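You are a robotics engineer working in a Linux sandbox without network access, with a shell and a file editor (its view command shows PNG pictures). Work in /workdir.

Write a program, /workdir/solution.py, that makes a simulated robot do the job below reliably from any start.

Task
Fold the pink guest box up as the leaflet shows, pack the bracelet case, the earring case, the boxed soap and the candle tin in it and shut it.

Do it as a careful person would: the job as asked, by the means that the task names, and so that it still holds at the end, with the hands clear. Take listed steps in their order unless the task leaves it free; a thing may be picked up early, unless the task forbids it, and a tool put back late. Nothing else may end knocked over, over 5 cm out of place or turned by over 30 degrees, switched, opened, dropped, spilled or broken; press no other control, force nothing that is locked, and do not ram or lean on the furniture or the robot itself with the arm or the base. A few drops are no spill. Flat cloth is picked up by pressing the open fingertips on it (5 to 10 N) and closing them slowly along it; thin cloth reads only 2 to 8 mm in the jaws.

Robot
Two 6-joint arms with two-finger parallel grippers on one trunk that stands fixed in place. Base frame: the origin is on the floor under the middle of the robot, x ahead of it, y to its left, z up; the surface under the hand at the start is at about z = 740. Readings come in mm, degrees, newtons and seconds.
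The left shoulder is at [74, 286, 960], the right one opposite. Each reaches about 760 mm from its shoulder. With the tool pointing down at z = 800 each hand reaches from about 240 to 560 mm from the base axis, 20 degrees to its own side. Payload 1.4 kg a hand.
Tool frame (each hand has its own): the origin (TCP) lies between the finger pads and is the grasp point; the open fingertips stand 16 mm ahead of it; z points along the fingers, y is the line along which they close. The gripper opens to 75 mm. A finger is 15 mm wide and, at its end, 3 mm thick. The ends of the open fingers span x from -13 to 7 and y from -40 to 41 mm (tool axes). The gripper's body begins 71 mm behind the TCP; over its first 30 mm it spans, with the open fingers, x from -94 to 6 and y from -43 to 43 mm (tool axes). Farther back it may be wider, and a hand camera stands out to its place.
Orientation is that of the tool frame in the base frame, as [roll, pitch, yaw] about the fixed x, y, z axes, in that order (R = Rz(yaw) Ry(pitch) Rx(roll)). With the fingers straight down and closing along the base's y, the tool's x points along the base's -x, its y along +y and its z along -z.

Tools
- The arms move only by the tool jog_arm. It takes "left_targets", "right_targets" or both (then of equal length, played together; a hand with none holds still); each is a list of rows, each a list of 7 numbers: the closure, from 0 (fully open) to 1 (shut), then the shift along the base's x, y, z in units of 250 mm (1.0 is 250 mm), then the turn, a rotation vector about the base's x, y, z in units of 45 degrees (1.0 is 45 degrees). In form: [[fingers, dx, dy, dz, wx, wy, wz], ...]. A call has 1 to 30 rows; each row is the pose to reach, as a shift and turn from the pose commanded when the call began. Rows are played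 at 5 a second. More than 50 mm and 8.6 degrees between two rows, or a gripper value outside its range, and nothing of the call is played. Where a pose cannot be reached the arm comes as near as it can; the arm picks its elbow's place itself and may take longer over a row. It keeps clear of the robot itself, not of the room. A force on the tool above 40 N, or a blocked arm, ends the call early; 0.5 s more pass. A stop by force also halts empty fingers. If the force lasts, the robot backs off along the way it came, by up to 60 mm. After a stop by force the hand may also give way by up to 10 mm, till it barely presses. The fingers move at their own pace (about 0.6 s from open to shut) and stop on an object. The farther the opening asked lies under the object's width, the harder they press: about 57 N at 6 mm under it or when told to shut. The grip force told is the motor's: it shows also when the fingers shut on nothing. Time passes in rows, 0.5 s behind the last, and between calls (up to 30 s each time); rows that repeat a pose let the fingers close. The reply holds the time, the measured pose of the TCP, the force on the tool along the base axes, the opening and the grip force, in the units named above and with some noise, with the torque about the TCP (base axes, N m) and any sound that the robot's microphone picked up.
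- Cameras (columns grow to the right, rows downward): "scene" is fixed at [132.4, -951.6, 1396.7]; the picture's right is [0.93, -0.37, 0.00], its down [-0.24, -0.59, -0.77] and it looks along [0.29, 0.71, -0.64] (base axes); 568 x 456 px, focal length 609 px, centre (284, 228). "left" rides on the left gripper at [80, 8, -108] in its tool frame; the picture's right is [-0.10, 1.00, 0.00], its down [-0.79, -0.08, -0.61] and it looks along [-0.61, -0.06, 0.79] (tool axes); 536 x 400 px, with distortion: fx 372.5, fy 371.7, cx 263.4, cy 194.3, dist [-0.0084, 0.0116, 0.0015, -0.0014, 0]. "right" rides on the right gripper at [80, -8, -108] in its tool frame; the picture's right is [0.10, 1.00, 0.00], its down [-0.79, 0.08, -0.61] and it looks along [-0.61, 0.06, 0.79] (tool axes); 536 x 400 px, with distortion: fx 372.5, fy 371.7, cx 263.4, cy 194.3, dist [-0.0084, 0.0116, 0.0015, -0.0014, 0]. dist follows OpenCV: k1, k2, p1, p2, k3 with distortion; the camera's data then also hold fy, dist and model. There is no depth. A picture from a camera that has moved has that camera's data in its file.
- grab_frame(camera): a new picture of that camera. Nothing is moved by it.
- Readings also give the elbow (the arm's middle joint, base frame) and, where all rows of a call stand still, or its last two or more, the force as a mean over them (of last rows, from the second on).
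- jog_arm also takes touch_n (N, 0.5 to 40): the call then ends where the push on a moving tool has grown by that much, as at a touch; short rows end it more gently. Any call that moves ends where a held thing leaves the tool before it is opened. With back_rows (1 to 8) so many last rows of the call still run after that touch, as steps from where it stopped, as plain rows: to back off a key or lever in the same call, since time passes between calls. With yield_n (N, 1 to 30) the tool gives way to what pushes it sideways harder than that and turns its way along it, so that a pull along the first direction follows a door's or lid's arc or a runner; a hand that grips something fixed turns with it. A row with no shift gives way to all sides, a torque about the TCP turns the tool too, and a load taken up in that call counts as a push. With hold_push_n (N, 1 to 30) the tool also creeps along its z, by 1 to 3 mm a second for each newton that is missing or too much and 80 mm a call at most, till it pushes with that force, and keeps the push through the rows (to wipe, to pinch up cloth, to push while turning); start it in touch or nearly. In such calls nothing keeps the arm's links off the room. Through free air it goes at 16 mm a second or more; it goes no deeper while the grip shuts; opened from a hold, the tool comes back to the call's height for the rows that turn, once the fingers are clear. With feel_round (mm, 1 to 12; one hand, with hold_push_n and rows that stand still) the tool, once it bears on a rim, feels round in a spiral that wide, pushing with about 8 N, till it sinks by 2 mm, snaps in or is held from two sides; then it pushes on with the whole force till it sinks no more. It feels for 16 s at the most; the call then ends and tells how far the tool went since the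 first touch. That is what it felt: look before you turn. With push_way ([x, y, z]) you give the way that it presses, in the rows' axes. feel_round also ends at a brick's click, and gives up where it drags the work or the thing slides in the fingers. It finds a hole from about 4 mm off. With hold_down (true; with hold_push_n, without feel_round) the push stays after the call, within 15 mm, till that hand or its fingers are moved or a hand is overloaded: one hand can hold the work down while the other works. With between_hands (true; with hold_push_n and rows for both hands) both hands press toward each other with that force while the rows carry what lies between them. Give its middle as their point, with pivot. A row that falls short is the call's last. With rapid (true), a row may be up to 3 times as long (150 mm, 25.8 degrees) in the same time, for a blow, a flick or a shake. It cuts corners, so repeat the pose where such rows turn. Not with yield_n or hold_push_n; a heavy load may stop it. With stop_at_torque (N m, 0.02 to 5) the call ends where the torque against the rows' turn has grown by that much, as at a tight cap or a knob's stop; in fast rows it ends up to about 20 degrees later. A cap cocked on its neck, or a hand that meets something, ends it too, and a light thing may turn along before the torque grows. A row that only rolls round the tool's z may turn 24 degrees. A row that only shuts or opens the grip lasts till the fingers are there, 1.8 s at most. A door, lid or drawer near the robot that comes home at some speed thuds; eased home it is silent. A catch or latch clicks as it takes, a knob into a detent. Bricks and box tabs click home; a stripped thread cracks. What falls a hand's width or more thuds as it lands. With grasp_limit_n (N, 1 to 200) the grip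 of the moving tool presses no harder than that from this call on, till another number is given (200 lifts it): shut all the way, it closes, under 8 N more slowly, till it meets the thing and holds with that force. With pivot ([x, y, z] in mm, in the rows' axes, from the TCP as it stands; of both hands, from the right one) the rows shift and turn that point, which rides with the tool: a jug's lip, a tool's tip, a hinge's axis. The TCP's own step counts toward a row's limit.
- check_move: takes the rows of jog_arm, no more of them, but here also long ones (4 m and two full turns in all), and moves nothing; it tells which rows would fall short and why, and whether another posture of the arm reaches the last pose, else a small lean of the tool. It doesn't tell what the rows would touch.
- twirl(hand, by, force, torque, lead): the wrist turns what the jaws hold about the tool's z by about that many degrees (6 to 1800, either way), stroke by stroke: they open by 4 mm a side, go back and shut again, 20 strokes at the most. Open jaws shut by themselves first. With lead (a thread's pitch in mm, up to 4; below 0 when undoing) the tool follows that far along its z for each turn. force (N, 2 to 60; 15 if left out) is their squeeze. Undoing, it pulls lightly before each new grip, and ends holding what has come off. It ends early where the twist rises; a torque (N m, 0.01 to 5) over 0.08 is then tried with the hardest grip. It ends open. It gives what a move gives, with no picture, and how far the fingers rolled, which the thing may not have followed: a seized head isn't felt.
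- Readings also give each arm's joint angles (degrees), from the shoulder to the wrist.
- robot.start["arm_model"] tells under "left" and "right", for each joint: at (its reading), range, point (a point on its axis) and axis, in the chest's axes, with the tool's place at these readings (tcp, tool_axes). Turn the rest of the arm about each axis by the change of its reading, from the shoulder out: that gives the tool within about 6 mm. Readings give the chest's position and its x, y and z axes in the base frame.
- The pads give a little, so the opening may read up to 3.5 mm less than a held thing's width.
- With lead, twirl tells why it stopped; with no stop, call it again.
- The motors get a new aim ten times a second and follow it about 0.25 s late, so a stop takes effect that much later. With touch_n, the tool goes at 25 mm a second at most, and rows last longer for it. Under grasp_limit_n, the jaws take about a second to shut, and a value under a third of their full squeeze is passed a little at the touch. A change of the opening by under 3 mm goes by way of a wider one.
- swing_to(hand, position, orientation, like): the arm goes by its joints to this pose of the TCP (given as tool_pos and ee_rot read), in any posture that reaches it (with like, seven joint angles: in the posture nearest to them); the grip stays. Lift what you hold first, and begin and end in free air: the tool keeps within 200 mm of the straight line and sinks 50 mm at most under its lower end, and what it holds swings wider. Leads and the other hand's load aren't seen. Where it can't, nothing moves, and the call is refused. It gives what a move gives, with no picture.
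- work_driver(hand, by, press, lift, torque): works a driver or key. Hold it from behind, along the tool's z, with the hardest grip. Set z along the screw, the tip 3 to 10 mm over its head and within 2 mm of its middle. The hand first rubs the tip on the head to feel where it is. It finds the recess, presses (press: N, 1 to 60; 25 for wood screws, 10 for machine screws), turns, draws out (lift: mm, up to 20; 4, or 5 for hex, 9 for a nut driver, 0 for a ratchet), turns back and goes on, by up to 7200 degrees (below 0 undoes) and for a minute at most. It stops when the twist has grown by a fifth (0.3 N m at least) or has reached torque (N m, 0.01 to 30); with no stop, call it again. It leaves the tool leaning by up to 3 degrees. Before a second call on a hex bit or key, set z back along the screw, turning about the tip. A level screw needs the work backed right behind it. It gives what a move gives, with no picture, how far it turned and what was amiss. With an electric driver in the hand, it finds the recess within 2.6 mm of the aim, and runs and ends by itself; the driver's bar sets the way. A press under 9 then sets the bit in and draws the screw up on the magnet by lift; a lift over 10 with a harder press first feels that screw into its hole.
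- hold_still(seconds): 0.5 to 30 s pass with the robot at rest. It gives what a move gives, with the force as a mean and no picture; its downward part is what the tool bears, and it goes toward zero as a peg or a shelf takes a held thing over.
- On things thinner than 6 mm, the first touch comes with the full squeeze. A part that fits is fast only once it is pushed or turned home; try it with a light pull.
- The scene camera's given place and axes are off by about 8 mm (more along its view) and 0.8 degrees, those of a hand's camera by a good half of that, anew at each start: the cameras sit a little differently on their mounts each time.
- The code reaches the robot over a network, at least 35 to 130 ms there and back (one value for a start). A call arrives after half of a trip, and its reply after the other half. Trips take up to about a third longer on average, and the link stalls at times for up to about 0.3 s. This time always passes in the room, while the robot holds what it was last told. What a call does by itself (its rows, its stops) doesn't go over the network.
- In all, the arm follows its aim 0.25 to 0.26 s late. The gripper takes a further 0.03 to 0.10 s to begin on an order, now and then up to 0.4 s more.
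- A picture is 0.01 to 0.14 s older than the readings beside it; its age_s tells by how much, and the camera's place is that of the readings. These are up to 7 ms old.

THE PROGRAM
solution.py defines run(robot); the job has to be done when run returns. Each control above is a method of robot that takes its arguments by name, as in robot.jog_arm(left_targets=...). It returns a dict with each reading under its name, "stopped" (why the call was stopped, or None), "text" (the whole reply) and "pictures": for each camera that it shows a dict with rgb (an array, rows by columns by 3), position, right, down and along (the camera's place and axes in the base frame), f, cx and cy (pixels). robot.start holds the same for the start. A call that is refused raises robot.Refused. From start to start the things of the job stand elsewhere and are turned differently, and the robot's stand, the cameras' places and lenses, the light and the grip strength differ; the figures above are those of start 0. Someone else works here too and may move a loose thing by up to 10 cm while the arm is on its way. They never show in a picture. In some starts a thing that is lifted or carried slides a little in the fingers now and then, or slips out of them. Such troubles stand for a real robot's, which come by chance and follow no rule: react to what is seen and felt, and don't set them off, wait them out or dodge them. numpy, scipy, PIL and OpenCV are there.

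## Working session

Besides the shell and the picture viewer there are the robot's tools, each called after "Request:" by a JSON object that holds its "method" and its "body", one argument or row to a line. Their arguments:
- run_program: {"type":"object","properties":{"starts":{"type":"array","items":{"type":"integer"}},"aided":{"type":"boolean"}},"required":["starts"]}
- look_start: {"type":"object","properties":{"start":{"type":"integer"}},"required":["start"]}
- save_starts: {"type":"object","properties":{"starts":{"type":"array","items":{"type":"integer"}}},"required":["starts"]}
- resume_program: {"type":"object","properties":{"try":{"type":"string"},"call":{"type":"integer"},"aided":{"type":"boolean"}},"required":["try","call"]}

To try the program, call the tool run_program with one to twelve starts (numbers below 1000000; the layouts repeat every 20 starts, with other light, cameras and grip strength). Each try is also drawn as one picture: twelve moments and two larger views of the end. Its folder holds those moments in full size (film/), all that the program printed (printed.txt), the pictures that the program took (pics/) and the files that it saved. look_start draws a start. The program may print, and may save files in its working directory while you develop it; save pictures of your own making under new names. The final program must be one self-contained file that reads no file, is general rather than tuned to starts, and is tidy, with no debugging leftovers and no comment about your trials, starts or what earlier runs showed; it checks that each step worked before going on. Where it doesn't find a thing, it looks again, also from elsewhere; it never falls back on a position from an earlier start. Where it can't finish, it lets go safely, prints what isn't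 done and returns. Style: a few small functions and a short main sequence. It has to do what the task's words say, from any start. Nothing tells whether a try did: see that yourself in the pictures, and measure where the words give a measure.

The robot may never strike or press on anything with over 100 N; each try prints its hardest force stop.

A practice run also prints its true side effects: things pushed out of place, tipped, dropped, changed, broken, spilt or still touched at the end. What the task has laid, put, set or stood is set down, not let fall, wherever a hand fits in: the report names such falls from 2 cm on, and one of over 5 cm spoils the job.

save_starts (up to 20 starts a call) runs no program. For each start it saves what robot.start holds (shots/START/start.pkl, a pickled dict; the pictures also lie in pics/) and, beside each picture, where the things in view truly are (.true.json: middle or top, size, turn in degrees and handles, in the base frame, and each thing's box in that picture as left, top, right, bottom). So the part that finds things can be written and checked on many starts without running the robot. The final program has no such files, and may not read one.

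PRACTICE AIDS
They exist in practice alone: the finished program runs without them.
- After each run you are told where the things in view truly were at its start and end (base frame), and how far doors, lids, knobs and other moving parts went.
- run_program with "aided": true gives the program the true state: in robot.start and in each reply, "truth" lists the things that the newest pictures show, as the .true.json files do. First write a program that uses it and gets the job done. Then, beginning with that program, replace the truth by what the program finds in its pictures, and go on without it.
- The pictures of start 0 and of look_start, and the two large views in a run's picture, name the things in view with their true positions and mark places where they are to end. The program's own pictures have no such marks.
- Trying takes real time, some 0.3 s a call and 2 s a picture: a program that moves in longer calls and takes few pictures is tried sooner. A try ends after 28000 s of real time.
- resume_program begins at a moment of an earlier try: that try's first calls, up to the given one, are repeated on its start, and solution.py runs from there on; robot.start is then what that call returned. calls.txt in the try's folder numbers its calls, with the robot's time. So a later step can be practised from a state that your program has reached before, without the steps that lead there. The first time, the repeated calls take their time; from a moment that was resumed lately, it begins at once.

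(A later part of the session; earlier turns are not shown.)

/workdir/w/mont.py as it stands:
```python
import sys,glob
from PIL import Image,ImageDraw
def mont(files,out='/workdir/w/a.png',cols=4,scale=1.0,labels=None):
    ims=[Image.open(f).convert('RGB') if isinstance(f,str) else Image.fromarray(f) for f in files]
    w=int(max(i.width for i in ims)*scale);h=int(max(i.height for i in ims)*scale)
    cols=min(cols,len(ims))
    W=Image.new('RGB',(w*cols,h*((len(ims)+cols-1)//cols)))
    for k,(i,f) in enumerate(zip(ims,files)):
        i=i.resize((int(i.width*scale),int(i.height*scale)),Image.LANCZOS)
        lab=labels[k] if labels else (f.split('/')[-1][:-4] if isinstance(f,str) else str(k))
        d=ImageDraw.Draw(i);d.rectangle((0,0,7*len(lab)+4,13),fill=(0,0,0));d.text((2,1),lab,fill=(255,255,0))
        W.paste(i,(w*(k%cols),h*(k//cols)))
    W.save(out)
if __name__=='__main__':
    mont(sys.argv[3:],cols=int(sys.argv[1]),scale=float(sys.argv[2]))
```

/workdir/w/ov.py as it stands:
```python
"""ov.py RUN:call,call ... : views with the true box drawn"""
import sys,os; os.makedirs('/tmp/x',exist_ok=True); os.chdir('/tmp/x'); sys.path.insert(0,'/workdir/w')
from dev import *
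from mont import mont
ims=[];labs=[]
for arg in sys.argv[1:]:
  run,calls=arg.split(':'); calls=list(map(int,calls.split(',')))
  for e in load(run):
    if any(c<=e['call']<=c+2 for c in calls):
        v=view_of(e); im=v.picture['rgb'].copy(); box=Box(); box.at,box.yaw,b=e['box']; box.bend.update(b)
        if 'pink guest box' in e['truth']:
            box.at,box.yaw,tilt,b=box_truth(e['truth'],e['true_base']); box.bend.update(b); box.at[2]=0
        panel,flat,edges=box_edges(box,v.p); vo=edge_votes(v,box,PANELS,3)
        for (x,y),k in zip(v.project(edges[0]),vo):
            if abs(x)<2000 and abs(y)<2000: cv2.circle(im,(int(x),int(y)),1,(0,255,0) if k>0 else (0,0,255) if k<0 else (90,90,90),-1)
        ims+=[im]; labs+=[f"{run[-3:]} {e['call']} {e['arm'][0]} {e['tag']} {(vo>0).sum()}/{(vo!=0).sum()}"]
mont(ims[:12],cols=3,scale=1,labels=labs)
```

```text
truly, at the start (base frame, mm): pink guest box middle [290.0, -166.0, 750.0], turned -179.0 degrees; bracelet case middle [212.0, 256.0, 759.0], turned 176.0 degrees; pink guest box inside top [290.0, -167.0, 752.0], turned -179.0 degrees; earring case middle [313.0, 124.0, 762.0], turned 136.0 degrees; boxed soap middle [327.0, 256.0, 760.0], turned 94.0 degrees; candle tin middle [317.0, -610.0, 762.0], turned 144.0 degrees; pink guest box inner wall middle [287.0, 12.0, 750.0], turned to 0.0 degrees (shut 90.0, open 0.0); pink guest box wall top middle [287.0, -18.0, 750.0], turned to 0.0 degrees (shut 90.0, open 0.0); packing board middle [291.0, -187.0, 744.0], turned -89.0 degrees; pink guest box front wall middle [288.0, -47.0, 750.0], turned to -0.0 degrees (shut 90.0, open 0.0); pink guest box left front ear middle [401.0, -46.0, 750.0], turned to -0.0 degrees (shut 90.0, open 0.0); pink guest box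 left side middle [404.0, -163.0, 750.0], turned to -0.0 degrees (shut 90.0, open 0.0); pink guest box right side middle [177.0, -168.0, 750.0], turned to -0.0 degrees (shut 90.0, open 0.0); pink guest box back wall middle [293.0, -284.0, 750.0], turned to -0.0 degrees (shut 90.0, open 0.0); pink guest box left back ear middle [406.0, -281.0, 750.0], turned to 0.0 degrees (shut 90.0, open 0.0); pink guest box right front ear middle [175.0, -50.0, 750.0], turned to -0.0 degrees (shut 90.0, open 0.0)
truly, at the end (base frame, mm): pink guest box middle [285.0, -166.0, 750.0], turned -179.0 degrees; bracelet case middle [212.0, 256.0, 759.0], turned 176.0 degrees; pink guest box inside top [285.0, -167.0, 752.0], turned -179.0 degrees; earring case middle [313.0, 124.0, 762.0], turned 136.0 degrees; boxed soap middle [327.0, 257.0, 760.0], turned 94.0 degrees; candle tin middle [317.0, -610.0, 762.0], turned 144.0 degrees; pink guest box front wall middle [283.0, -47.0, 751.0], turned to 0.1 degrees (shut 90.0, open 0.0); pink guest box wall top middle [282.0, -18.0, 751.0], turned to 0.0 degrees (shut 90.0, open 0.0); pink guest box left front ear middle [395.0, -46.0, 759.0], turned to 0.0 degrees (shut 90.0, open 0.0); pink guest box inner wall middle [282.0, 12.0, 751.0], turned to 0.0 degrees (shut 90.0, open 0.0); pink guest box left side middle [397.0, -163.0, 759.0], turned to 18.5 degrees (shut 90.0, open 0.0); packing board middle [291.0, -187.0, 744.0], turned -89.0 degrees; pink guest box right front ear middle [170.0, -50.0, 750.0], turned to -0.0 degrees (shut 90.0, open 0.0); pink guest box right side middle [172.0, -168.0, 750.0], turned to 0.0 degrees (shut 90.0, open 0.0); pink guest box back wall middle [288.0, -284.0, 751.0], turned to 0.1 degrees (shut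 90.0, open 0.0); pink guest box left back ear middle [399.0, -281.0, 759.0], turned to 0.1 degrees (shut 90.0, open 0.0)
truly, parts that move: pink guest box inner wall turns from 90 (shut) to 0 (open) degrees: 0 at the start, 0 to 0 on the way, 0 at the end; pink guest box wall top turns from 90 (shut) to 0 (open) degrees: 0 at the start, 0 to 0 on the way, 0 at the end; pink guest box front wall turns from 90 (shut) to 0 (open) degrees: -0 at the start, -0 to 0.1 on the way, 0.1 at the end; pink guest box left front ear turns from 90 (shut) to 0 (open) degrees: -0 at the start, -0 to -0 on the way, 0 at the end; pink guest box left side turns from 90 (shut) to 0 (open) degrees: -0 at the start, -0 to 18.5 on the way, 18.5 at the end; pink guest box right side turns from 90 (shut) to 0 (open) degrees: -0 at the start, -0 to -0 on the way, 0 at the end; pink guest box back wall turns from 90 (shut) to 0 (open) degrees: -0 at the start, -0 to 0.2 on the way, 0.1 at the end; pink guest box left back ear turns from 90 (shut) to 0 (open) degrees: 0 at the start, 0 to 0.1 on the way, 0.1 at the end

start 155: the program ran to its end; ended at 1076 s after 498 calls; force stops 0; side effects: none; picture: runs/058_start155/film.png
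truly, at the start (base frame, mm): pink guest box middle [493.0, 45.0, 750.0], turned 179.0 degrees; bracelet case middle [540.0, 465.0, 760.0], turned 106.0 degrees; pink guest box inside top [493.0, 43.0, 752.0], turned 179.0 degrees; earring case middle [379.0, 353.0, 762.0], turned -33.0 degrees; boxed soap middle [681.0, 280.0, 756.0], turned -60.0 degrees; candle tin middle [617.0, -389.0, 762.0], turned 11.0 degrees; pink guest box right back ear middle [378.0, -70.0, 750.0], turned to 0.0 degrees (shut 90.0, open 0.0); pink guest box right side middle [380.0, 48.0, 750.0], turned to -0.0 degrees (shut 90.0, open 0.0); pink guest box right lid wing middle [385.0, -187.0, 750.0], turned to 0.0 degrees (shut 90.0, open 0.0); pink guest box right front ear middle [383.0, 165.0, 750.0], turned to -0.0 degrees (shut 90.0, open 0.0); pink guest box back wall middle [491.0, -73.0, 750.0], turned to -0.0 degrees (shut 90.0, open 0.0); packing board middle [493.0, 23.0, 744.0], turned -91.0 degrees; pink guest box lid middle [488.0, -186.0, 750.0], turned to 0.0 degrees (shut 90.0, open 0.0); pink guest box inner wall middle [497.0, 223.0, 750.0], turned to 0.0 degrees (shut 90.0, open 0.0); pink guest box wall top middle [496.0, 193.0, 750.0], turned to 0.0 degrees (shut 90.0, open 0.0); pink guest box front wall middle [496.0, 163.0, 750.0], turned to -0.0 degrees (shut 90.0, open 0.0)
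truly, at the end (base frame, mm): pink guest box middle [429.0, 57.0, 750.0], turned 179.0 degrees; pink guest box wall top middle [430.0, 145.0, 804.0], turned to 89.3 degrees (shut 90.0, open 0.0); pink guest box front wall middle [430.0, 148.0, 777.0], turned to 89.5 degrees (shut 90.0, open 0.0); pink guest box inner wall middle [430.0, 141.0, 777.0], turned to 89.9 degrees (shut 90.0, open 0.0); pink guest box back wall middle [428.0, -36.0, 777.0], turned to 87.8 degrees (shut 90.0, open 0.0); pink guest box lid flap middle [430.0, 137.0, 775.0], turned to 85.4 degrees (shut 90.0, open 0.0); pink guest box lid middle [429.0, 50.0, 800.0], turned to 94.4 degrees (shut 90.0, open 0.0); pink guest box right side middle [343.0, 58.0, 777.0], turned to 90.1 degrees (shut 90.0, open 0.0); pink guest box right lid wing middle [347.0, 53.0, 779.0], turned to 90.1 degrees (shut 90.0, open 0.0); packing board middle [493.0, 24.0, 744.0], turned -91.0 degrees; pink guest box left side middle [516.0, 56.0, 777.0], turned to 90.0 degrees (shut 90.0, open 0.0)
truly, parts that move: pink guest box right back ear turns from 90 (shut) to 0 (open) degrees: 0 at the start, -71.3 to 157.7 on the way, 90.2 at the end; pink guest box right side turns from 90 (shut) to 0 (open) degrees: -0 at the start, -0 to 158.8 on the way, 90.1 at the end; pink guest box right lid wing turns from 90 (shut) to 0 (open) degrees: 0 at the start, 0 to 163.1 on the way, 90.1 at the end; pink guest box right front ear turns from 90 (shut) to 0 (open) degrees: -0 at the start, -66.6 to 150.4 on the way, 89.6 at the end; pink guest box back wall turns from 90 (shut) to 0 (open) degrees: -0 at the start, -0.5 to 90.5 on the way, 87.8 at the end; pink guest box lid turns from 90 (shut) to 0 (open) degrees: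 0 at the start, -1.3 to 94.4 on the way, 94.4 at the end; pink guest box inner wall turns from 90 (shut) to 0 (open) degrees: 0 at the start, -0.1 to 109.7 on the way, 89.9 at the end; pink guest box wall top turns from 90 (shut) to 0 (open) degrees: 0 at the start, 0 to 97.3 on the way, 89.3 at the end

start 148: the program ran to its end; ended at 1457 s after 613 calls; force stops 1, the hardest at 44 N; side effects: none; picture: runs/058_start148/film.png
truly, at the start (base frame, mm): pink guest box middle [346.0, -79.0, 750.0], turned -179.0 degrees; bracelet case middle [330.0, 308.0, 760.0], turned -144.0 degrees; pink guest box inside top [346.0, -80.0, 752.0], turned -179.0 degrees; earring case middle [218.0, 163.0, 762.0], turned 115.0 degrees; boxed soap middle [444.0, 347.0, 759.0], turned 48.0 degrees; candle tin middle [503.0, -434.0, 762.0], turned -2.0 degrees; packing board middle [347.0, -100.0, 744.0], turned -89.0 degrees; pink guest box back wall middle [348.0, -197.0, 750.0], turned to -0.0 degrees (shut 90.0, open 0.0); pink guest box right side middle [233.0, -80.0, 750.0], turned to -0.0 degrees (shut 90.0, open 0.0); pink guest box right back ear middle [235.0, -198.0, 750.0], turned to 0.0 degrees (shut 90.0, open 0.0); pink guest box left side middle [459.0, -77.0, 750.0], turned to -0.0 degrees (shut 90.0, open 0.0); pink guest box front wall middle [345.0, 40.0, 750.0], turned to -0.0 degrees (shut 90.0, open 0.0); pink guest box inner wall middle [344.0, 99.0, 750.0], turned to 0.0 degrees (shut 90.0, open 0.0); pink guest box left back ear middle [461.0, -194.0, 750.0], turned to 0.0 degrees (shut 90.0, open 0.0); pink guest box wall top middle [344.0, 70.0, 750.0], turned to 0.0 degrees (shut 90.0, open 0.0); pink guest box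 right front ear middle [232.0, 37.0, 750.0], turned to -0.0 degrees (shut 90.0, open 0.0)
truly, at the end (base frame, mm): pink guest box middle [382.0, -43.0, 750.0], turned 178.0 degrees; bracelet case middle [330.0, 308.0, 760.0], turned -144.0 degrees; pink guest box inside top [382.0, -45.0, 752.0], turned 178.0 degrees; candle tin middle [502.0, -435.0, 762.0], turned -2.0 degrees; pink guest box right lid wing middle [288.0, -276.0, 771.0], turned to 77.2 degrees (shut 90.0, open 0.0); pink guest box right back ear middle [322.0, -130.0, 777.0], turned to 89.4 degrees (shut 90.0, open 0.0); pink guest box wall top middle [384.0, 45.0, 804.0], turned to 88.4 degrees (shut 90.0, open 0.0); pink guest box front wall middle [385.0, 48.0, 777.0], turned to 89.5 degrees (shut 90.0, open 0.0); pink guest box inner wall middle [384.0, 41.0, 778.0], turned to 90.8 degrees (shut 90.0, open 0.0); pink guest box back wall middle [378.0, -162.0, 750.0], turned to -0.0 degrees (shut 90.0, open 0.0); pink guest box right side middle [295.0, -41.0, 777.0], turned to 89.8 degrees (shut 90.0, open 0.0); pink guest box lid middle [375.0, -275.0, 750.0], turned to 0.0 degrees (shut 90.0, open 0.0); packing board middle [347.0, -101.0, 744.0], turned -89.0 degrees; pink guest box left back ear middle [438.0, -142.0, 777.0], turned to 72.9 degrees (shut 90.0, open 0.0); pink guest box left lid wing middle [455.0, -280.0, 771.0], turned to 95.3 degrees (shut 90.0, open 0.0); pink guest box lid flap middle [372.0, -383.0, 751.0], turned to 0.2 degrees (shut 90.0, open 0.0)
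truly, parts that move: pink guest box back wall turns from 90 (shut) to 0 (open) degrees: -0 at the start, -0.3 to 0.5 on the way, -0 at the end; pink guest box right side turns from 90 (shut) to 0 (open) degrees: -0 at the start, -0 to 157.6 on the way, 89.8 at the end; pink guest box right back ear turns from 90 (shut) to 0 (open) degrees: 0 at the start, -63.9 to 157.4 on the way, 89.4 at the end; pink guest box left side turns from 90 (shut) to 0 (open) degrees: -0 at the start, -0 to 159 on the way, 89.7 at the end; pink guest box front wall turns from 90 (shut) to 0 (open) degrees: -0 at the start, -0.3 to 90.4 on the way, 89.5 at the end; pink guest box inner wall turns from 90 (shut) to 0 (open) degrees: 0 at the start, -1.6 to 111.1 on the way, 90.8 at the end; pink guest box left back ear turns from 90 (shut) to 0 (open) degrees: 0 at the start, -71.6 to 156.8 on the way, 72.9 at the end; pink guest box wall top turns from 90 (shut) to 0 (open) degrees: 0 at the start, 0 to 97.1 on the way, 88.4 at the end

start 154: the program ran to its end; ended at 1212 s after 573 calls; force stops 0; side effects: none; picture: runs/058_start154/film.png
truly, at the start (base frame, mm): pink guest box middle [447.0, -57.0, 750.0], turned -179.0 degrees; bracelet case middle [373.0, 331.0, 760.0], turned -122.0 degrees; pink guest box inside top [447.0, -58.0, 752.0], turned -179.0 degrees; earring case middle [299.0, 186.0, 762.0], turned 18.0 degrees; boxed soap middle [603.0, 283.0, 759.0], turned 55.0 degrees; candle tin middle [575.0, -502.0, 762.0], turned -162.0 degrees; pink guest box right side middle [334.0, -58.0, 750.0], turned to -0.0 degrees (shut 90.0, open 0.0); pink guest box right back ear middle [335.0, -175.0, 750.0], turned to 0.0 degrees (shut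 90.0, open 0.0); pink guest box right front ear middle [333.0, 60.0, 750.0], turned to -0.0 degrees (shut 90.0, open 0.0); packing board middle [447.0, -78.0, 744.0], turned -89.0 degrees; pink guest box inner wall middle [445.0, 121.0, 750.0], turned to 0.0 degrees (shut 90.0, open 0.0); pink guest box wall top middle [446.0, 91.0, 750.0], turned to -0.0 degrees (shut 90.0, open 0.0); pink guest box back wall middle [448.0, -175.0, 750.0], turned to -0.0 degrees (shut 90.0, open 0.0); pink guest box front wall middle [446.0, 62.0, 750.0], turned to -0.0 degrees (shut 90.0, open 0.0); pink guest box right lid wing middle [347.0, -293.0, 750.0], turned to 0.0 degrees (shut 90.0, open 0.0); pink guest box lid middle [450.0, -288.0, 750.0], turned to 0.0 degrees (shut 90.0, open 0.0)
truly, at the end (base frame, mm): pink guest box middle [418.0, -18.0, 750.0], turned -178.0 degrees; pink guest box wall top middle [415.0, 71.0, 804.0], turned to 89.7 degrees (shut 90.0, open 0.0); pink guest box front wall middle [415.0, 74.0, 777.0], turned to 89.5 degrees (shut 90.0, open 0.0); pink guest box inner wall middle [415.0, 67.0, 777.0], turned to 89.6 degrees (shut 90.0, open 0.0); pink guest box lid flap middle [415.0, 62.0, 775.0], turned to 85.4 degrees (shut 90.0, open 0.0); pink guest box back wall middle [420.0, -110.0, 777.0], turned to 87.8 degrees (shut 90.0, open 0.0); packing board middle [447.0, -78.0, 744.0], turned -89.0 degrees; pink guest box lid middle [418.0, -25.0, 800.0], turned to 94.4 degrees (shut 90.0, open 0.0); pink guest box right side middle [332.0, -20.0, 777.0], turned to 90.8 degrees (shut 90.0, open 0.0); pink guest box left side middle [504.0, -15.0, 777.0], turned to 90.8 degrees (shut 90.0, open 0.0)
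truly, parts that move: pink guest box right side turns from 90 (shut) to 0 (open) degrees: -0 at the start, -0 to 159.7 on the way, 90.8 at the end; pink guest box right back ear turns from 90 (shut) to 0 (open) degrees: 0 at the start, -73.8 to 157.6 on the way, 89.7 at the end; pink guest box right front ear turns from 90 (shut) to 0 (open) degrees: -0 at the start, -73.9 to 149.6 on the way, 89.6 at the end; pink guest box inner wall turns from 90 (shut) to 0 (open) degrees: 0 at the start, -0.8 to 109.7 on the way, 89.6 at the end; pink guest box wall top turns from 90 (shut) to 0 (open) degrees: -0 at the start, -0 to 97.3 on the way, 89.7 at the end; pink guest box back wall turns from 90 (shut) to 0 (open) degrees: -0 at the start, -0.2 to 90.5 on the way, 87.8 at the end; pink guest box front wall turns from 90 (shut) to 0 (open) degrees: -0 at the start, -0.3 to 90.5 on the way, 89.5 at the end; pink guest box right lid wing turns from 90 (shut) to 0 (open) degrees: 0 at the start, 0 to 159.5 on the way, 90.3 at the end

start 147: the program ran to its end; ended at 886 s after 408 calls; force stops 1, the hardest at 40 N; side effects: none; picture: runs/058_start147/film.png
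truly, at the start (base frame, mm): pink guest box middle [437.0, -130.0, 750.0], turned -179.0 degrees; bracelet case middle [398.0, 242.0, 760.0], turned -168.0 degrees; pink guest box inside top [437.0, -132.0, 752.0], turned -179.0 degrees; earring case middle [346.0, 342.0, 753.0], turned 101.0 degrees; boxed soap middle [541.0, 215.0, 760.0], turned 92.0 degrees; candle tin middle [571.0, -512.0, 762.0], turned -60.0 degrees; pink guest box right side middle [324.0, -131.0, 750.0], turned to 0.0 degrees (shut 90.0, open 0.0); pink guest box right back ear middle [325.0, -249.0, 750.0], turned to 0.0 degrees (shut 90.0, open 0.0); packing board middle [437.0, -152.0, 744.0], turned -89.0 degrees; pink guest box back wall middle [438.0, -248.0, 750.0], turned to -0.0 degrees (shut 90.0, open 0.0); pink guest box right front ear middle [323.0, -14.0, 750.0], turned to -0.0 degrees (shut 90.0, open 0.0); pink guest box inner wall middle [435.0, 47.0, 750.0], turned to 0.0 degrees (shut 90.0, open 0.0); pink guest box wall top middle [435.0, 18.0, 750.0], turned to -0.0 degrees (shut 90.0, open 0.0); pink guest box right lid wing middle [336.0, -366.0, 750.0], turned to 0.0 degrees (shut 90.0, open 0.0); pink guest box front wall middle [436.0, -12.0, 750.0], turned to -0.0 degrees (shut 90.0, open 0.0); pink guest box lid middle [439.0, -361.0, 750.0], turned to 0.0 degrees (shut 90.0, open 0.0)
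truly, at the end (base frame, mm): pink guest box middle [384.0, -44.0, 750.0], turned 179.0 degrees; bracelet case middle [398.0, 241.0, 760.0], turned -168.0 degrees; pink guest box inside top [384.0, -46.0, 752.0], turned 179.0 degrees; earring case middle [346.0, 342.0, 753.0], turned 101.0 degrees; boxed soap middle [541.0, 215.0, 760.0], turned 92.0 degrees; candle tin middle [571.0, -512.0, 762.0], turned -60.0 degrees; pink guest box inner wall middle [386.0, 57.0, 809.0], turned to 72.6 degrees (shut 90.0, open 0.0); pink guest box wall top middle [386.0, 80.0, 796.0], turned to 32.7 degrees (shut 90.0, open 0.0); pink guest box right back ear middle [326.0, -132.0, 776.0], turned to 89.3 degrees (shut 90.0, open 0.0); pink guest box front wall middle [386.0, 64.0, 771.0], turned to 51.8 degrees (shut 90.0, open 0.0); pink guest box right front ear middle [329.0, 46.0, 776.0], turned to 88.2 degrees (shut 90.0, open 0.0); pink guest box left back ear middle [439.0, -134.0, 776.0], turned to 89.6 degrees (shut 90.0, open 0.0); pink guest box right side middle [298.0, -43.0, 777.0], turned to 91.1 degrees (shut 90.0, open 0.0); pink guest box left front ear middle [442.0, 44.0, 776.0], turned to 88.4 degrees (shut 90.0, open 0.0); pink guest box back wall middle [382.0, -163.0, 751.0], turned to 0.0 degrees (shut 90.0, open 0.0); pink guest box left side middle [470.0, -46.0, 777.0], turned to 91.3 degrees (shut 90.0, open 0.0)
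truly, parts that move: pink guest box right side turns from 90 (shut) to 0 (open) degrees: 0 at the start, 0 to 158.7 on the way, 91.1 at the end; pink guest box right back ear turns from 90 (shut) to 0 (open) degrees: 0 at the start, -67.7 to 156.8 on the way, 89.3 at the end; pink guest box back wall turns from 90 (shut) to 0 (open) degrees: -0 at the start, -0.2 to 0.7 on the way, 0 at the end; pink guest box right front ear turns from 90 (shut) to 0 (open) degrees: -0 at the start, -71.1 to 150.3 on the way, 88.2 at the end; pink guest box inner wall turns from 90 (shut) to 0 (open) degrees: 0 at the start, -1.3 to 130.3 on the way, 72.6 at the end; pink guest box wall top turns from 90 (shut) to 0 (open) degrees: -0 at the start, -0 to 97.4 on the way, 32.7 at the end; pink guest box right lid wing turns from 90 (shut) to 0 (open) degrees: 0 at the start, 0 to 0.1 on the way, 0 at the end; pink guest box front wall turns from 90 (shut) to 0 (open) degrees: -0 at the start, -0.3 to 90.5 on the way, 51.8 at the end

start 142: the program ran to its end; ended at 1393 s after 578 calls; force stops 2, the hardest at 40 N; side effects: none; picture: runs/058_start142/film.png
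truly, at the start (base frame, mm): pink guest box middle [458.0, 10.0, 750.0], turned 173.0 degrees; bracelet case middle [506.0, 327.0, 760.0], turned 54.0 degrees; pink guest box inside top [457.0, 8.0, 752.0], turned 173.0 degrees; earring case middle [403.0, 407.0, 759.0], turned -119.0 degrees; boxed soap middle [724.0, 216.0, 751.0], turned 88.0 degrees; candle tin middle [425.0, -510.0, 758.0], turned -76.0 degrees; pink guest box right back ear middle [330.0, -92.0, 750.0], turned to 0.0 degrees (shut 90.0, open 0.0); pink guest box right front ear middle [361.0, 141.0, 750.0], turned to -0.0 degrees (shut 90.0, open 0.0); pink guest box right lid wing middle [325.0, -210.0, 750.0], turned to 0.0 degrees (shut 90.0, open 0.0); pink guest box back wall middle [442.0, -108.0, 750.0], turned to -0.0 degrees (shut 90.0, open 0.0); pink guest box right side middle [345.0, 24.0, 750.0], turned to -0.0 degrees (shut 90.0, open 0.0); packing board middle [444.0, -47.0, 744.0], turned -90.0 degrees; pink guest box lid middle [428.0, -220.0, 750.0], turned to 0.0 degrees (shut 90.0, open 0.0); pink guest box inner wall middle [481.0, 186.0, 750.0], turned to 0.0 degrees (shut 90.0, open 0.0); pink guest box wall top middle [477.0, 157.0, 750.0], turned to 0.0 degrees (shut 90.0, open 0.0); pink guest box front wall middle [473.0, 127.0, 750.0], turned to -0.0 degrees (shut 90.0, open 0.0)
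truly, at the end (base frame, mm): pink guest box middle [407.0, 12.0, 750.0], turned 173.0 degrees; bracelet case middle [505.0, 327.0, 760.0], turned 54.0 degrees; pink guest box inside top [407.0, 11.0, 752.0], turned 173.0 degrees; earring case middle [403.0, 410.0, 759.0], turned -117.0 degrees; boxed soap middle [724.0, 216.0, 751.0], turned 88.0 degrees; candle tin middle [425.0, -513.0, 757.0], turned -77.0 degrees; pink guest box right back ear middle [340.0, -69.0, 777.0], turned to 89.7 degrees (shut 90.0, open 0.0); pink guest box right side middle [322.0, 22.0, 777.0], turned to 90.5 degrees (shut 90.0, open 0.0); pink guest box back wall middle [394.0, -105.0, 750.0], turned to 0.0 degrees (shut 90.0, open 0.0); pink guest box wall top middle [418.0, 100.0, 804.0], turned to 89.5 degrees (shut 90.0, open 0.0); pink guest box right lid wing middle [294.0, -211.0, 771.0], turned to 76.8 degrees (shut 90.0, open 0.0); pink guest box left back ear middle [454.0, -82.0, 777.0], turned to 89.5 degrees (shut 90.0, open 0.0); pink guest box front wall middle [418.0, 104.0, 777.0], turned to 89.5 degrees (shut 90.0, open 0.0); pink guest box inner wall middle [417.0, 96.0, 777.0], turned to 89.7 degrees (shut 90.0, open 0.0); packing board middle [444.0, -47.0, 744.0], turned -90.0 degrees; pink guest box lid middle [380.0, -217.0, 750.0], turned to -0.0 degrees (shut 90.0, open 0.0)
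truly, parts that move: pink guest box right back ear turns from 90 (shut) to 0 (open) degrees: 0 at the start, -74.8 to 157.5 on the way, 89.7 at the end; pink guest box right front ear turns from 90 (shut) to 0 (open) degrees: -0 at the start, -74.9 to 150.8 on the way, 89.6 at the end; pink guest box right lid wing turns from 90 (shut) to 0 (open) degrees: 0 at the start, 0 to 163.1 on the way, 76.8 at the end; pink guest box back wall turns from 90 (shut) to 0 (open) degrees: -0 at the start, -0.1 to 0.2 on the way, 0 at the end; pink guest box right side turns from 90 (shut) to 0 (open) degrees: -0 at the start, -0 to 160 on the way, 90.5 at the end; pink guest box lid turns from 90 (shut) to 0 (open) degrees: 0 at the start, -0.3 to 0.2 on the way, -0 at the end; pink guest box inner wall turns from 90 (shut) to 0 (open) degrees: 0 at the start, 0 to 111.9 on the way, 89.7 at the end; pink guest box wall top turns from 90 (shut) to 0 (open) degrees: 0 at the start, 0 to 97 on the way, 89.5 at the end
```

```bash
cd /workdir; for n in 141 143 152 159 155 154 144 153 151 148 147 142; do echo == $n; grep -E "RETRY|FAILED|DONE|   ! " runs/058_start$n/log.txt | grep -v "heard: click" | cut -c1-150 | head -7; done
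```

```text
== 141
   ! 116 ['stopped in row 7 (left hand): the arm was blocked (hand on something outside); the commanded pose is now the measured one']
RETRY HeldUp('stopped in row 7 (left hand): the arm was blocked (hand on something outside); the commanded pose is now the measured one') ['attempt', 
   ! 177 ['left hand out of reach, approached as far as the arm can: row 9 (row 9: the arm would meet the other arm; short by 11.0 mm and 0.0 degrees)
DONE
== 143
   ! 200 ['left hand out of reach, approached as far as the arm can: row 8 (row 8: the arm would meet the other arm; short by 4.0 mm and 0.0 degrees)'
   ! 240 ['stopped in row 3 (left hand): the force on the tool passed its limit at 40 N (the readings are from after the stop); the commanded pose is 
DONE
== 152
   ! 164 ['stopped in row 3 (right hand): the arm was blocked (hand on something outside); the commanded pose is now the measured one']
DONE
== 159
   ! 161 ['stopped in row 5 (right hand): the force on the tool passed its limit at 40 N (the readings are from after the stop); the commanded pose is
   ! 202 ['stopped in row 5 (right hand): the force on the tool passed its limit at 40 N (the readings are from after the stop); the commanded pose is
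   ! 223 ['stopped in row 5 (right hand): the force on the tool passed its limit at 40 N (the readings are from after the stop); the commanded pose is
DONE
== 155
   ! 135 ['stopped in row 3 (left hand): the arm was blocked (hand on something outside); the commanded pose is now the measured one']
   ! 148 ['stopped in row 3 (left hand): the arm was blocked (hand on something outside); the commanded pose is now the measured one']
DONE
== 154
   ! 121 ['left hand out of reach, approached as far as the arm can: row 9 (row 9: the arm would meet the other arm; short by 10.0 mm and 0.0 degrees)
   ! 265 ['stopped in row 6 (left hand): the held thing left the tool; the commanded pose is now the measured one']
RETRY HeldUp('stopped in row 6 (left hand): the held thing left the tool; the commanded pose is now the measured one') ['attempt', 'fold_front', 'roll
   ! 498 ['right hand out of reach, approached as far as the arm can: row 17 (row 17: the arm would meet the other arm; short by 4.0 mm and 1.0 degree
DONE
== 144
   ! 160 ['stopped in row 3 (left hand): the force on the tool passed its limit at 43 N (the readings are from after the stop); the commanded pose is 
   ! 234 ['stopped in row 7 (right hand): the held thing left the tool; the commanded pose is now the measured one']
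RETRY HeldUp('stopped in row 7 (right hand): the held thing left the tool; the commanded pose is now the measured one') ['attempt', 'fold_back_ears', 
   ! 333 ['stopped in row 6 (left hand): the held thing left the tool; the commanded pose is now the measured one']
RETRY HeldUp('stopped in row 6 (left hand): the held thing left the tool; the commanded pose is now the measured one') ['attempt', 'fold_front', 'roll
RETRY Failed('the lid did not stay shut') ['attempt', 'shut_lid']
RETRY Failed('the box does not look as expected') ['attempt', 'shut_lid', 'see']
== 153
RETRY Failed('the near wing would not stay up') ['attempt', 'fold_wings_and_flap', 'fold_up']
RETRY Failed('the near wing would not stay up') ['attempt', 'fold_wings_and_flap', 'fold_up']
RETRY Failed('the near wing would not stay up') ['attempt', 'fold_wings_and_flap', 'fold_up']
RETRY Failed('the near wing would not stay up') ['attempt', 'fold_wings_and_flap', 'fold_up']
FAILED folding the wings and the flap Failed('the near wing would not stay up') ['attempt', 'fold_wings_and_flap', 'fold_up']
== 151
   ! 112 ['left hand out of reach, approached as far as the arm can: row 8 (row 8: the arm would meet the other arm; short by 4.0 mm and 1.0 degrees)'
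RETRY HeldUp('the left arm could not swing') ['attempt', 'fold_sides', 'fold_up', 'sweep', 'park', 'fly', 'swing']
   ! 118 ['left hand out of reach, approached as far as the arm can: row 1 (row 1: the arm would meet the other arm; short by 17.0 mm and 5.0 degrees)
RETRY HeldUp('the left arm could not swing') ['attempt', 'recover', 'park_both', 'park', 'fly', 'swing']
   ! 124 ['left hand out of reach, approached as far as the arm can: row 1 (row 1: the arm would meet the other arm; short by 15.0 mm and 4.0 degrees)
RETRY HeldUp('the left arm could not swing') ['attempt', 'recover', 'park_both', 'park', 'fly', 'swing']
   ! 130 ['left hand out of reach, approached as far as the arm can: row 1 (row 1: the arm would meet the other arm; short by 15.0 mm and 5.0 degrees)
== 148
   ! 256 ['stopped in row 3 (left hand): the force on the tool passed its limit at 44 N (the readings are from after the stop); the commanded pose is 
   ! 268 ['left hand out of reach, approached as far as the arm can: row 1 (row 1: joint 4 at its end (1 is at the shoulder); short by 12.0 mm and 7.0
RETRY Failed('the near wing would not stay up') ['attempt', 'fold_wings_and_flap', 'fold_up']
RETRY Failed('the near wing would not stay up') ['attempt', 'fold_wings_and_flap', 'fold_up']
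RETRY Failed('the near wing would not stay up') ['attempt', 'fold_wings_and_flap', 'fold_up']
RETRY Failed('the near wing would not stay up') ['attempt', 'fold_wings_and_flap', 'fold_up']
FAILED folding the wings and the flap Failed('the near wing would not stay up') ['attempt', 'fold_wings_and_flap', 'fold_up']
== 147
   ! 275 ['stopped in row 6 (left hand): the held thing left the tool; the commanded pose is now the measured one']
RETRY HeldUp('stopped in row 6 (left hand): the held thing left the tool; the commanded pose is now the measured one') ['attempt', 'fold_front', 'roll
RETRY Failed('the tabs did not click home') ['attempt', 'fold_front', 'roll_front']
RETRY Failed('the tabs did not click home') ['attempt', 'fold_front', 'roll_front']
RETRY Failed('the tabs did not click home') ['attempt', 'fold_front', 'roll_front']
   ! 403 ['stopped in row 10 (left hand): the force on the tool passed its limit at 40 N (the readings are from after the stop); the commanded pose is
FAILED locking the front wall HeldUp('stopped in row 10 (left hand): the force on the tool passed its limit at 40 N (the readings are from after the s
== 142
   ! 120 ['left hand out of reach, approached as far as the arm can: row 8 (row 8: the arm would meet the other arm; short by 6.0 mm and 0.0 degrees)'
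   ! 147 ['stopped in row 3 (left hand): the arm was blocked (hand on something outside); the commanded pose is now the measured one']
   ! 247 ['stopped in row 6 (left hand): the held thing left the tool; the commanded pose is now the measured one']
RETRY HeldUp('stopped in row 6 (left hand): the held thing left the tool; the commanded pose is now the measured one') ['attempt', 'fold_front', 'roll
   ! 267 ['stopped in row 9 (left hand): the force on the tool passed its limit at 40 N (the readings are from after the stop); the commanded pose is 
RETRY HeldUp('stopped in row 9 (left hand): the force on the tool passed its limit at 40 N (the readings are from after the stop); the commanded pose 
   ! 313 ['stopped in row 5 (right hand): the force on the tool passed its limit at 40 N (the readings are from after the stop); the commanded pose is
```

```bash
cd /workdir; f() { sed -n "/$2/,/$3/p" runs/058_start$1/log.txt | head -$4 | cut -c1-135; echo; }; f 153 "KEPT fold_front " "RETRY" 40 | tail -22; f 154 "KEPT fold_front_ears" "KEPT fold_front " 12; f 147 "KEPT fold_front_ears" "FAILED" 22
```

```text
329 see [-1. 43.] -0.5 q0.92 err [0.4 0.2] 0.5 Wf=18/19 own 0.92/0.99
   sweep right [  97.7 -245.9    3.5] 0 [ -0.5 -50.    0. ] 0.0
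335 top [-2. 42.] -1  Wf=166 | r [   6. -204.    7.] off [-3. -2. -5.] w 75 g 0 f [2. 0. 4.]
342 see [ 1. 41.] -1.2 q0.91 err [ 2.5 -0.5] -0.2 Wf=100/98 own 0.91/0.97
345 edge [-2. 42.] -1  Wf=98 | r [-103. -203.   -3.] off [-4. -1. -1.] w 62 g 15 f [-1.  0. 17.]
347 held [-2. 42.] -1  Wn=4 | r [ -75. -205.   -2.] off [24. -4. -0.] w 0 g 41 f [ 1. -0.  8.]
352 see [-2. 43.] -1.1 q0.90 err [0.3 1.1] -0.1 Wn=4/4 own 0.90/0.96
   closing 60 0.2
356 edge [-2. 42.] -1   | r [-105. -200.   -3.] off [-3. -0. -1.] w 58 g 11 f [-1. -1. 17.]
358 held [-1. 42.] 0  Wn=19 | r [ -86. -203.    1.] off [16. -3.  3.] w 12 g 0 f [-3.  0. 10.]
363 see [-1. 45.] -0.4 q0.86 err [-0.3  2. ] -0.4 Wn=21/19 own 0.86/0.97
   sweep right [-101.5 -244.3    3.5] 0 [ -0.3 -50.    0. ] 0.0
368 top [ 0. 42.] 0  Wn=161 | r [ -12. -201.   10.] off [ 2. -1. -2.] w 74 g 1 f [-3. -0.  3.]
375 see [ 0. 42.] -0.2 q0.94 err [0.3 0.1] -0.2 Wn=70/94 own 0.94/0.99
   sweep right [ -78.  -244.7   32.8] 0 [ -0.2 -50.    0. ] 0.0
379 top [ 0. 42.] 0  Wn=94 | r [   5. -209.    8.] off [18. -6. -4.] w 75 g 0 f [-1.  1.  0.]
386 see [-0. 43.] -0.0 q0.89 err [1.7 1.1] 1.0 Wn=72/76 own 0.89/0.94
   sweep right [ -75.5 -245.    33.6] 0 [ -0. -50.   0.] 0.0
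390 top [-2. 42.] -1   | r [   6. -208.    8.] off [18. -6. -4.] w 75 g 0 f [-1. -1.  1.]
397 see [-3. 42.] -1.0 q0.86 err [-0.4  0.8] -0.0 Wn=81/80 own 0.86/0.49
RETRY Failed('the near wing would not stay up') ['attempt', 'fold_wings_and_flap', 'fold_up']

KEPT fold_front_ears 254 554.3 cpu 126
258 see [-67.  18.] 0.8 q0.81 err [2.  1.5] 0.4 I=15/13 own 0.81/0.90
263 rolled [-69.  17.] 0  Efn=90 Eff=90 F=89 T=97 I=51 | l [-84.  98.  28.] off [-1. -1. 13.] w 24 g 5 f [-2.  2.  8.]
   ! 265 ['stopped in row 6 (left hand): the held thing left the tool; the commanded pose is now the measured one']
RETRY HeldUp('stopped in row 6 (left hand): the held thing left the tool; the commanded pose is now the measured one') ['attempt', 'fol
266 retry [-69.  21.] 0  F=64 T=55 I=32 
276 see [-68.  24.] 0.9 q0.67 err [1.3 3.5] 0.4 F=50/50 I=42/86 own 0.67/0.58
280 see [-68.  23.] 0.9 q0.55 err [0.7 2.1] 0.4 F=52/50 I=39/86 own 0.55/0.53 0.55/0.53 0.44/0.12
282 see [-69.  22.] 1.0 q0.61 err [-0.1  1.6] 0.5 F=51/50 I=40/86 own 0.61/0.63 0.61/0.63 0.56/0.55
286 rolled [-69.  21.] 0  F=88 T=93 I=58 | l [-85. 103.  27.] off [ 0. -1. 12.] w 25 g 1 f [-6.  4.  6.]
289 shut [-69.  22.] 0  T=70 I=110 | l [-86. 110.   9.] off [ -1.  -0. -11.] w 9 g 37 f [ 4. -4. -5.]
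   ! 290 ['heard: click, click']

KEPT fold_front_ears 264 573.0 cpu 134
268 see [-52.  83.] -1.2 q0.66 err [0.  0.4] 0.5 I=17/15 own 0.66/0.47
273 rolled [-52.  83.] -2  Efn=90 Eff=90 F=88 T=97 I=46 | l [-64. 163.  27.] off [ 2. -2. 12.] w 28 g 3 f [ 5. -4.  6.]
   ! 275 ['stopped in row 6 (left hand): the held thing left the tool; the commanded pose is now the measured one']
RETRY HeldUp('stopped in row 6 (left hand): the held thing left the tool; the commanded pose is now the measured one') ['attempt', 'fol
276 retry [-52.  88.] -2  Efn=88 Eff=88 F=67 T=56 I=32 
286 see [-50.  90.] -0.7 q0.61 err [1.8 2.7] 1.0 F=53/50 I=38/87 own 0.61/0.53 0.61/0.53 0.27/0.35
290 see [-51.  87.] -1.0 q0.75 err [ 1.2 -0.8] 0.7 F=49/50 I=44/87 own 0.75/0.63
294 rolled [-52.  87.] -2  Efn=91 Eff=91 F=74 I=63 | l [-65. 175.  46.] off [-1.  6. 31.] w 35 g 12 f [ 4. -1. 14.]
297 shut [-52.  87.] -2  Efn=90 Eff=90 F=89 T=74 I=96 | l [-65. 175.  49.] off [-1. -0. 29.] w 7 g 57 f [ 2. -1. 13.]
298 down [-52.  87.] -2   | l [-69. 176.  40.] off [-5.  1. 38.] w 7 g 9 f [-2.  5. 36.]
301 shut [-52.  87.] -2  Sn=91 T=47 I=126 | l [-66. 173.  48.] off [-1. -2. 33.] w 6 g 58 f [ 2. -1. 15.]
302 down [-52.  87.] -2  T=55 I=106 | l [-69. 175.  40.] off [-5.  0. 38.] w 8 g 13 f [ 2.  1. 36.]
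305 shut [-52.  87.] -2  T=35 I=130 | l [-66. 173.  48.] off [-1. -2. 37.] w 6 g 57 f [ 1.  0. 16.]
306 down [-52.  87.] -2  T=43 I=120 | l [-69. 176.  40.] off [-4.  1. 38.] w 7 g 14 f [ 2.  1. 37.]
309 shut [-52.  87.] -2  T=37 I=130 | l [-66. 173.  48.] off [-1. -2. 33.] w 6 g 57 f [ 1.  1. 13.]
310 down [-52.  87.] -2  T=41 I=125 | l [-68. 176.  40.] off [-4.  1. 38.] w 7 g 15 f [ 1. -0. 36.]
RETRY Failed('the tabs did not click home') ['attempt', 'fold_front', 'roll_front']
312 retry [-52.  87.] -2  F=52 T=44 I=73 
322 see [-51.  87.] -1.5 q0.75 err [0.5 0.4] 0.2 F=50/52 I=75/117 own 0.75/0.86
326 see [-52.  87.] -1.3 q0.79 err [0.5 0.1] 0.3 F=51/52 I=73/117 own 0.79/0.78
330 rolled [-52.  87.] -2  Efn=96 F=65 T=30 I=90 | l [-66. 174.  33.] off [-2.  6. 18.] w 52 g 10 f [ 1.  1. 10.]
```

```bash
cd /workdir; grep -h " see " runs/058_*/log.txt | python3 -c "
import sys,re
n=0
for l in sys.stdin:
    n+=1
    bad=[m for m in re.findall(r'(\w+)=(-?\d+)/(-?\d+)',l) if abs(int(m[1])-int(m[2]))>8 and m[0]!='I']
    if bad and float(re.search(r'q(\S+)',l)[1])>.56: print(l[:125].rstrip())
print(n)" | tail -22; sed -i 's/cols=3,scale=1,/cols=3,scale=.7,/' w/ov.py; python3 w/ov.py 058_start153:373 058_start148:$(grep -m1 -E "see .*Wn=[5-8]./9" runs/058_start148/log.txt | awk '{print $1-2}') 058_start142:$(grep -m1 -E "see .*Wn=[5-8]./9" runs/058_start142/log.txt | awk '{print $1-2}')
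```

```text
377 see [-62.   1.] 5.7 q0.84 err [3.  0.4] -0.6 Wn=66/96 own 0.84/0.88
483 see [-70.  -4.] 2.0 q0.82 err [ 2.  -0.3] -0.3 Wn=68/78 own 0.82/0.46
366 see [67. 64.] -0.5 q0.69 err [3.4 4. ] 0.2 F=157/90 own 0.69/0.33 0.69/0.33 0.56/0.33
604 see [103. 116.] -0.5 q0.63 err [-1.3  2. ] 0.1 B=-3/15 L=91/72 own 0.63/0.49
665 see [129. 124.] 9.8 q0.57 err [5.5 5.7] -0.5 B=-3/0 L=86/56 own 0.57/0.30 0.43/0.71 0.52/0.29
284 see [ 5. -2.] 0.3 q0.85 err [-1.6 -0.8] 0.1 Sf=83/82 Sn=90/89 Eff=-37/-28 Efn=-32/-34 own 0.85/0.92
412 see [47. 40.] 1.9 q0.93 err [-0.1 -1.3] -0.4 Wn=69/96 own 0.93/0.99
248 see [-78.  67.] -0.4 q0.87 err [ 1.4 -0.9] -0.1 Sf=85/83 Sn=75/86 own 0.87/0.87
253 see [-77.  67.] -0.2 q0.87 err [ 1.5 -0.5] 0.0 Sf=85/83 Sn=79/86 Eff=-39/-39 Efn=-2/-11 own 0.87/0.84
375 see [ 0. 42.] -0.2 q0.94 err [0.3 0.1] -0.2 Wn=70/94 own 0.94/0.99
504 see [ 3. 46.] -0.4 q0.89 err [-1.5 -1. ] 0.6 Sf=91/90 Sn=81/90 own 0.89/0.89
309 see [-64.   1.] 0.0 q0.65 err [5.8 1.4] -1.2 Sf=94/90 Sn=99/90 own 0.65/0.53
417
```

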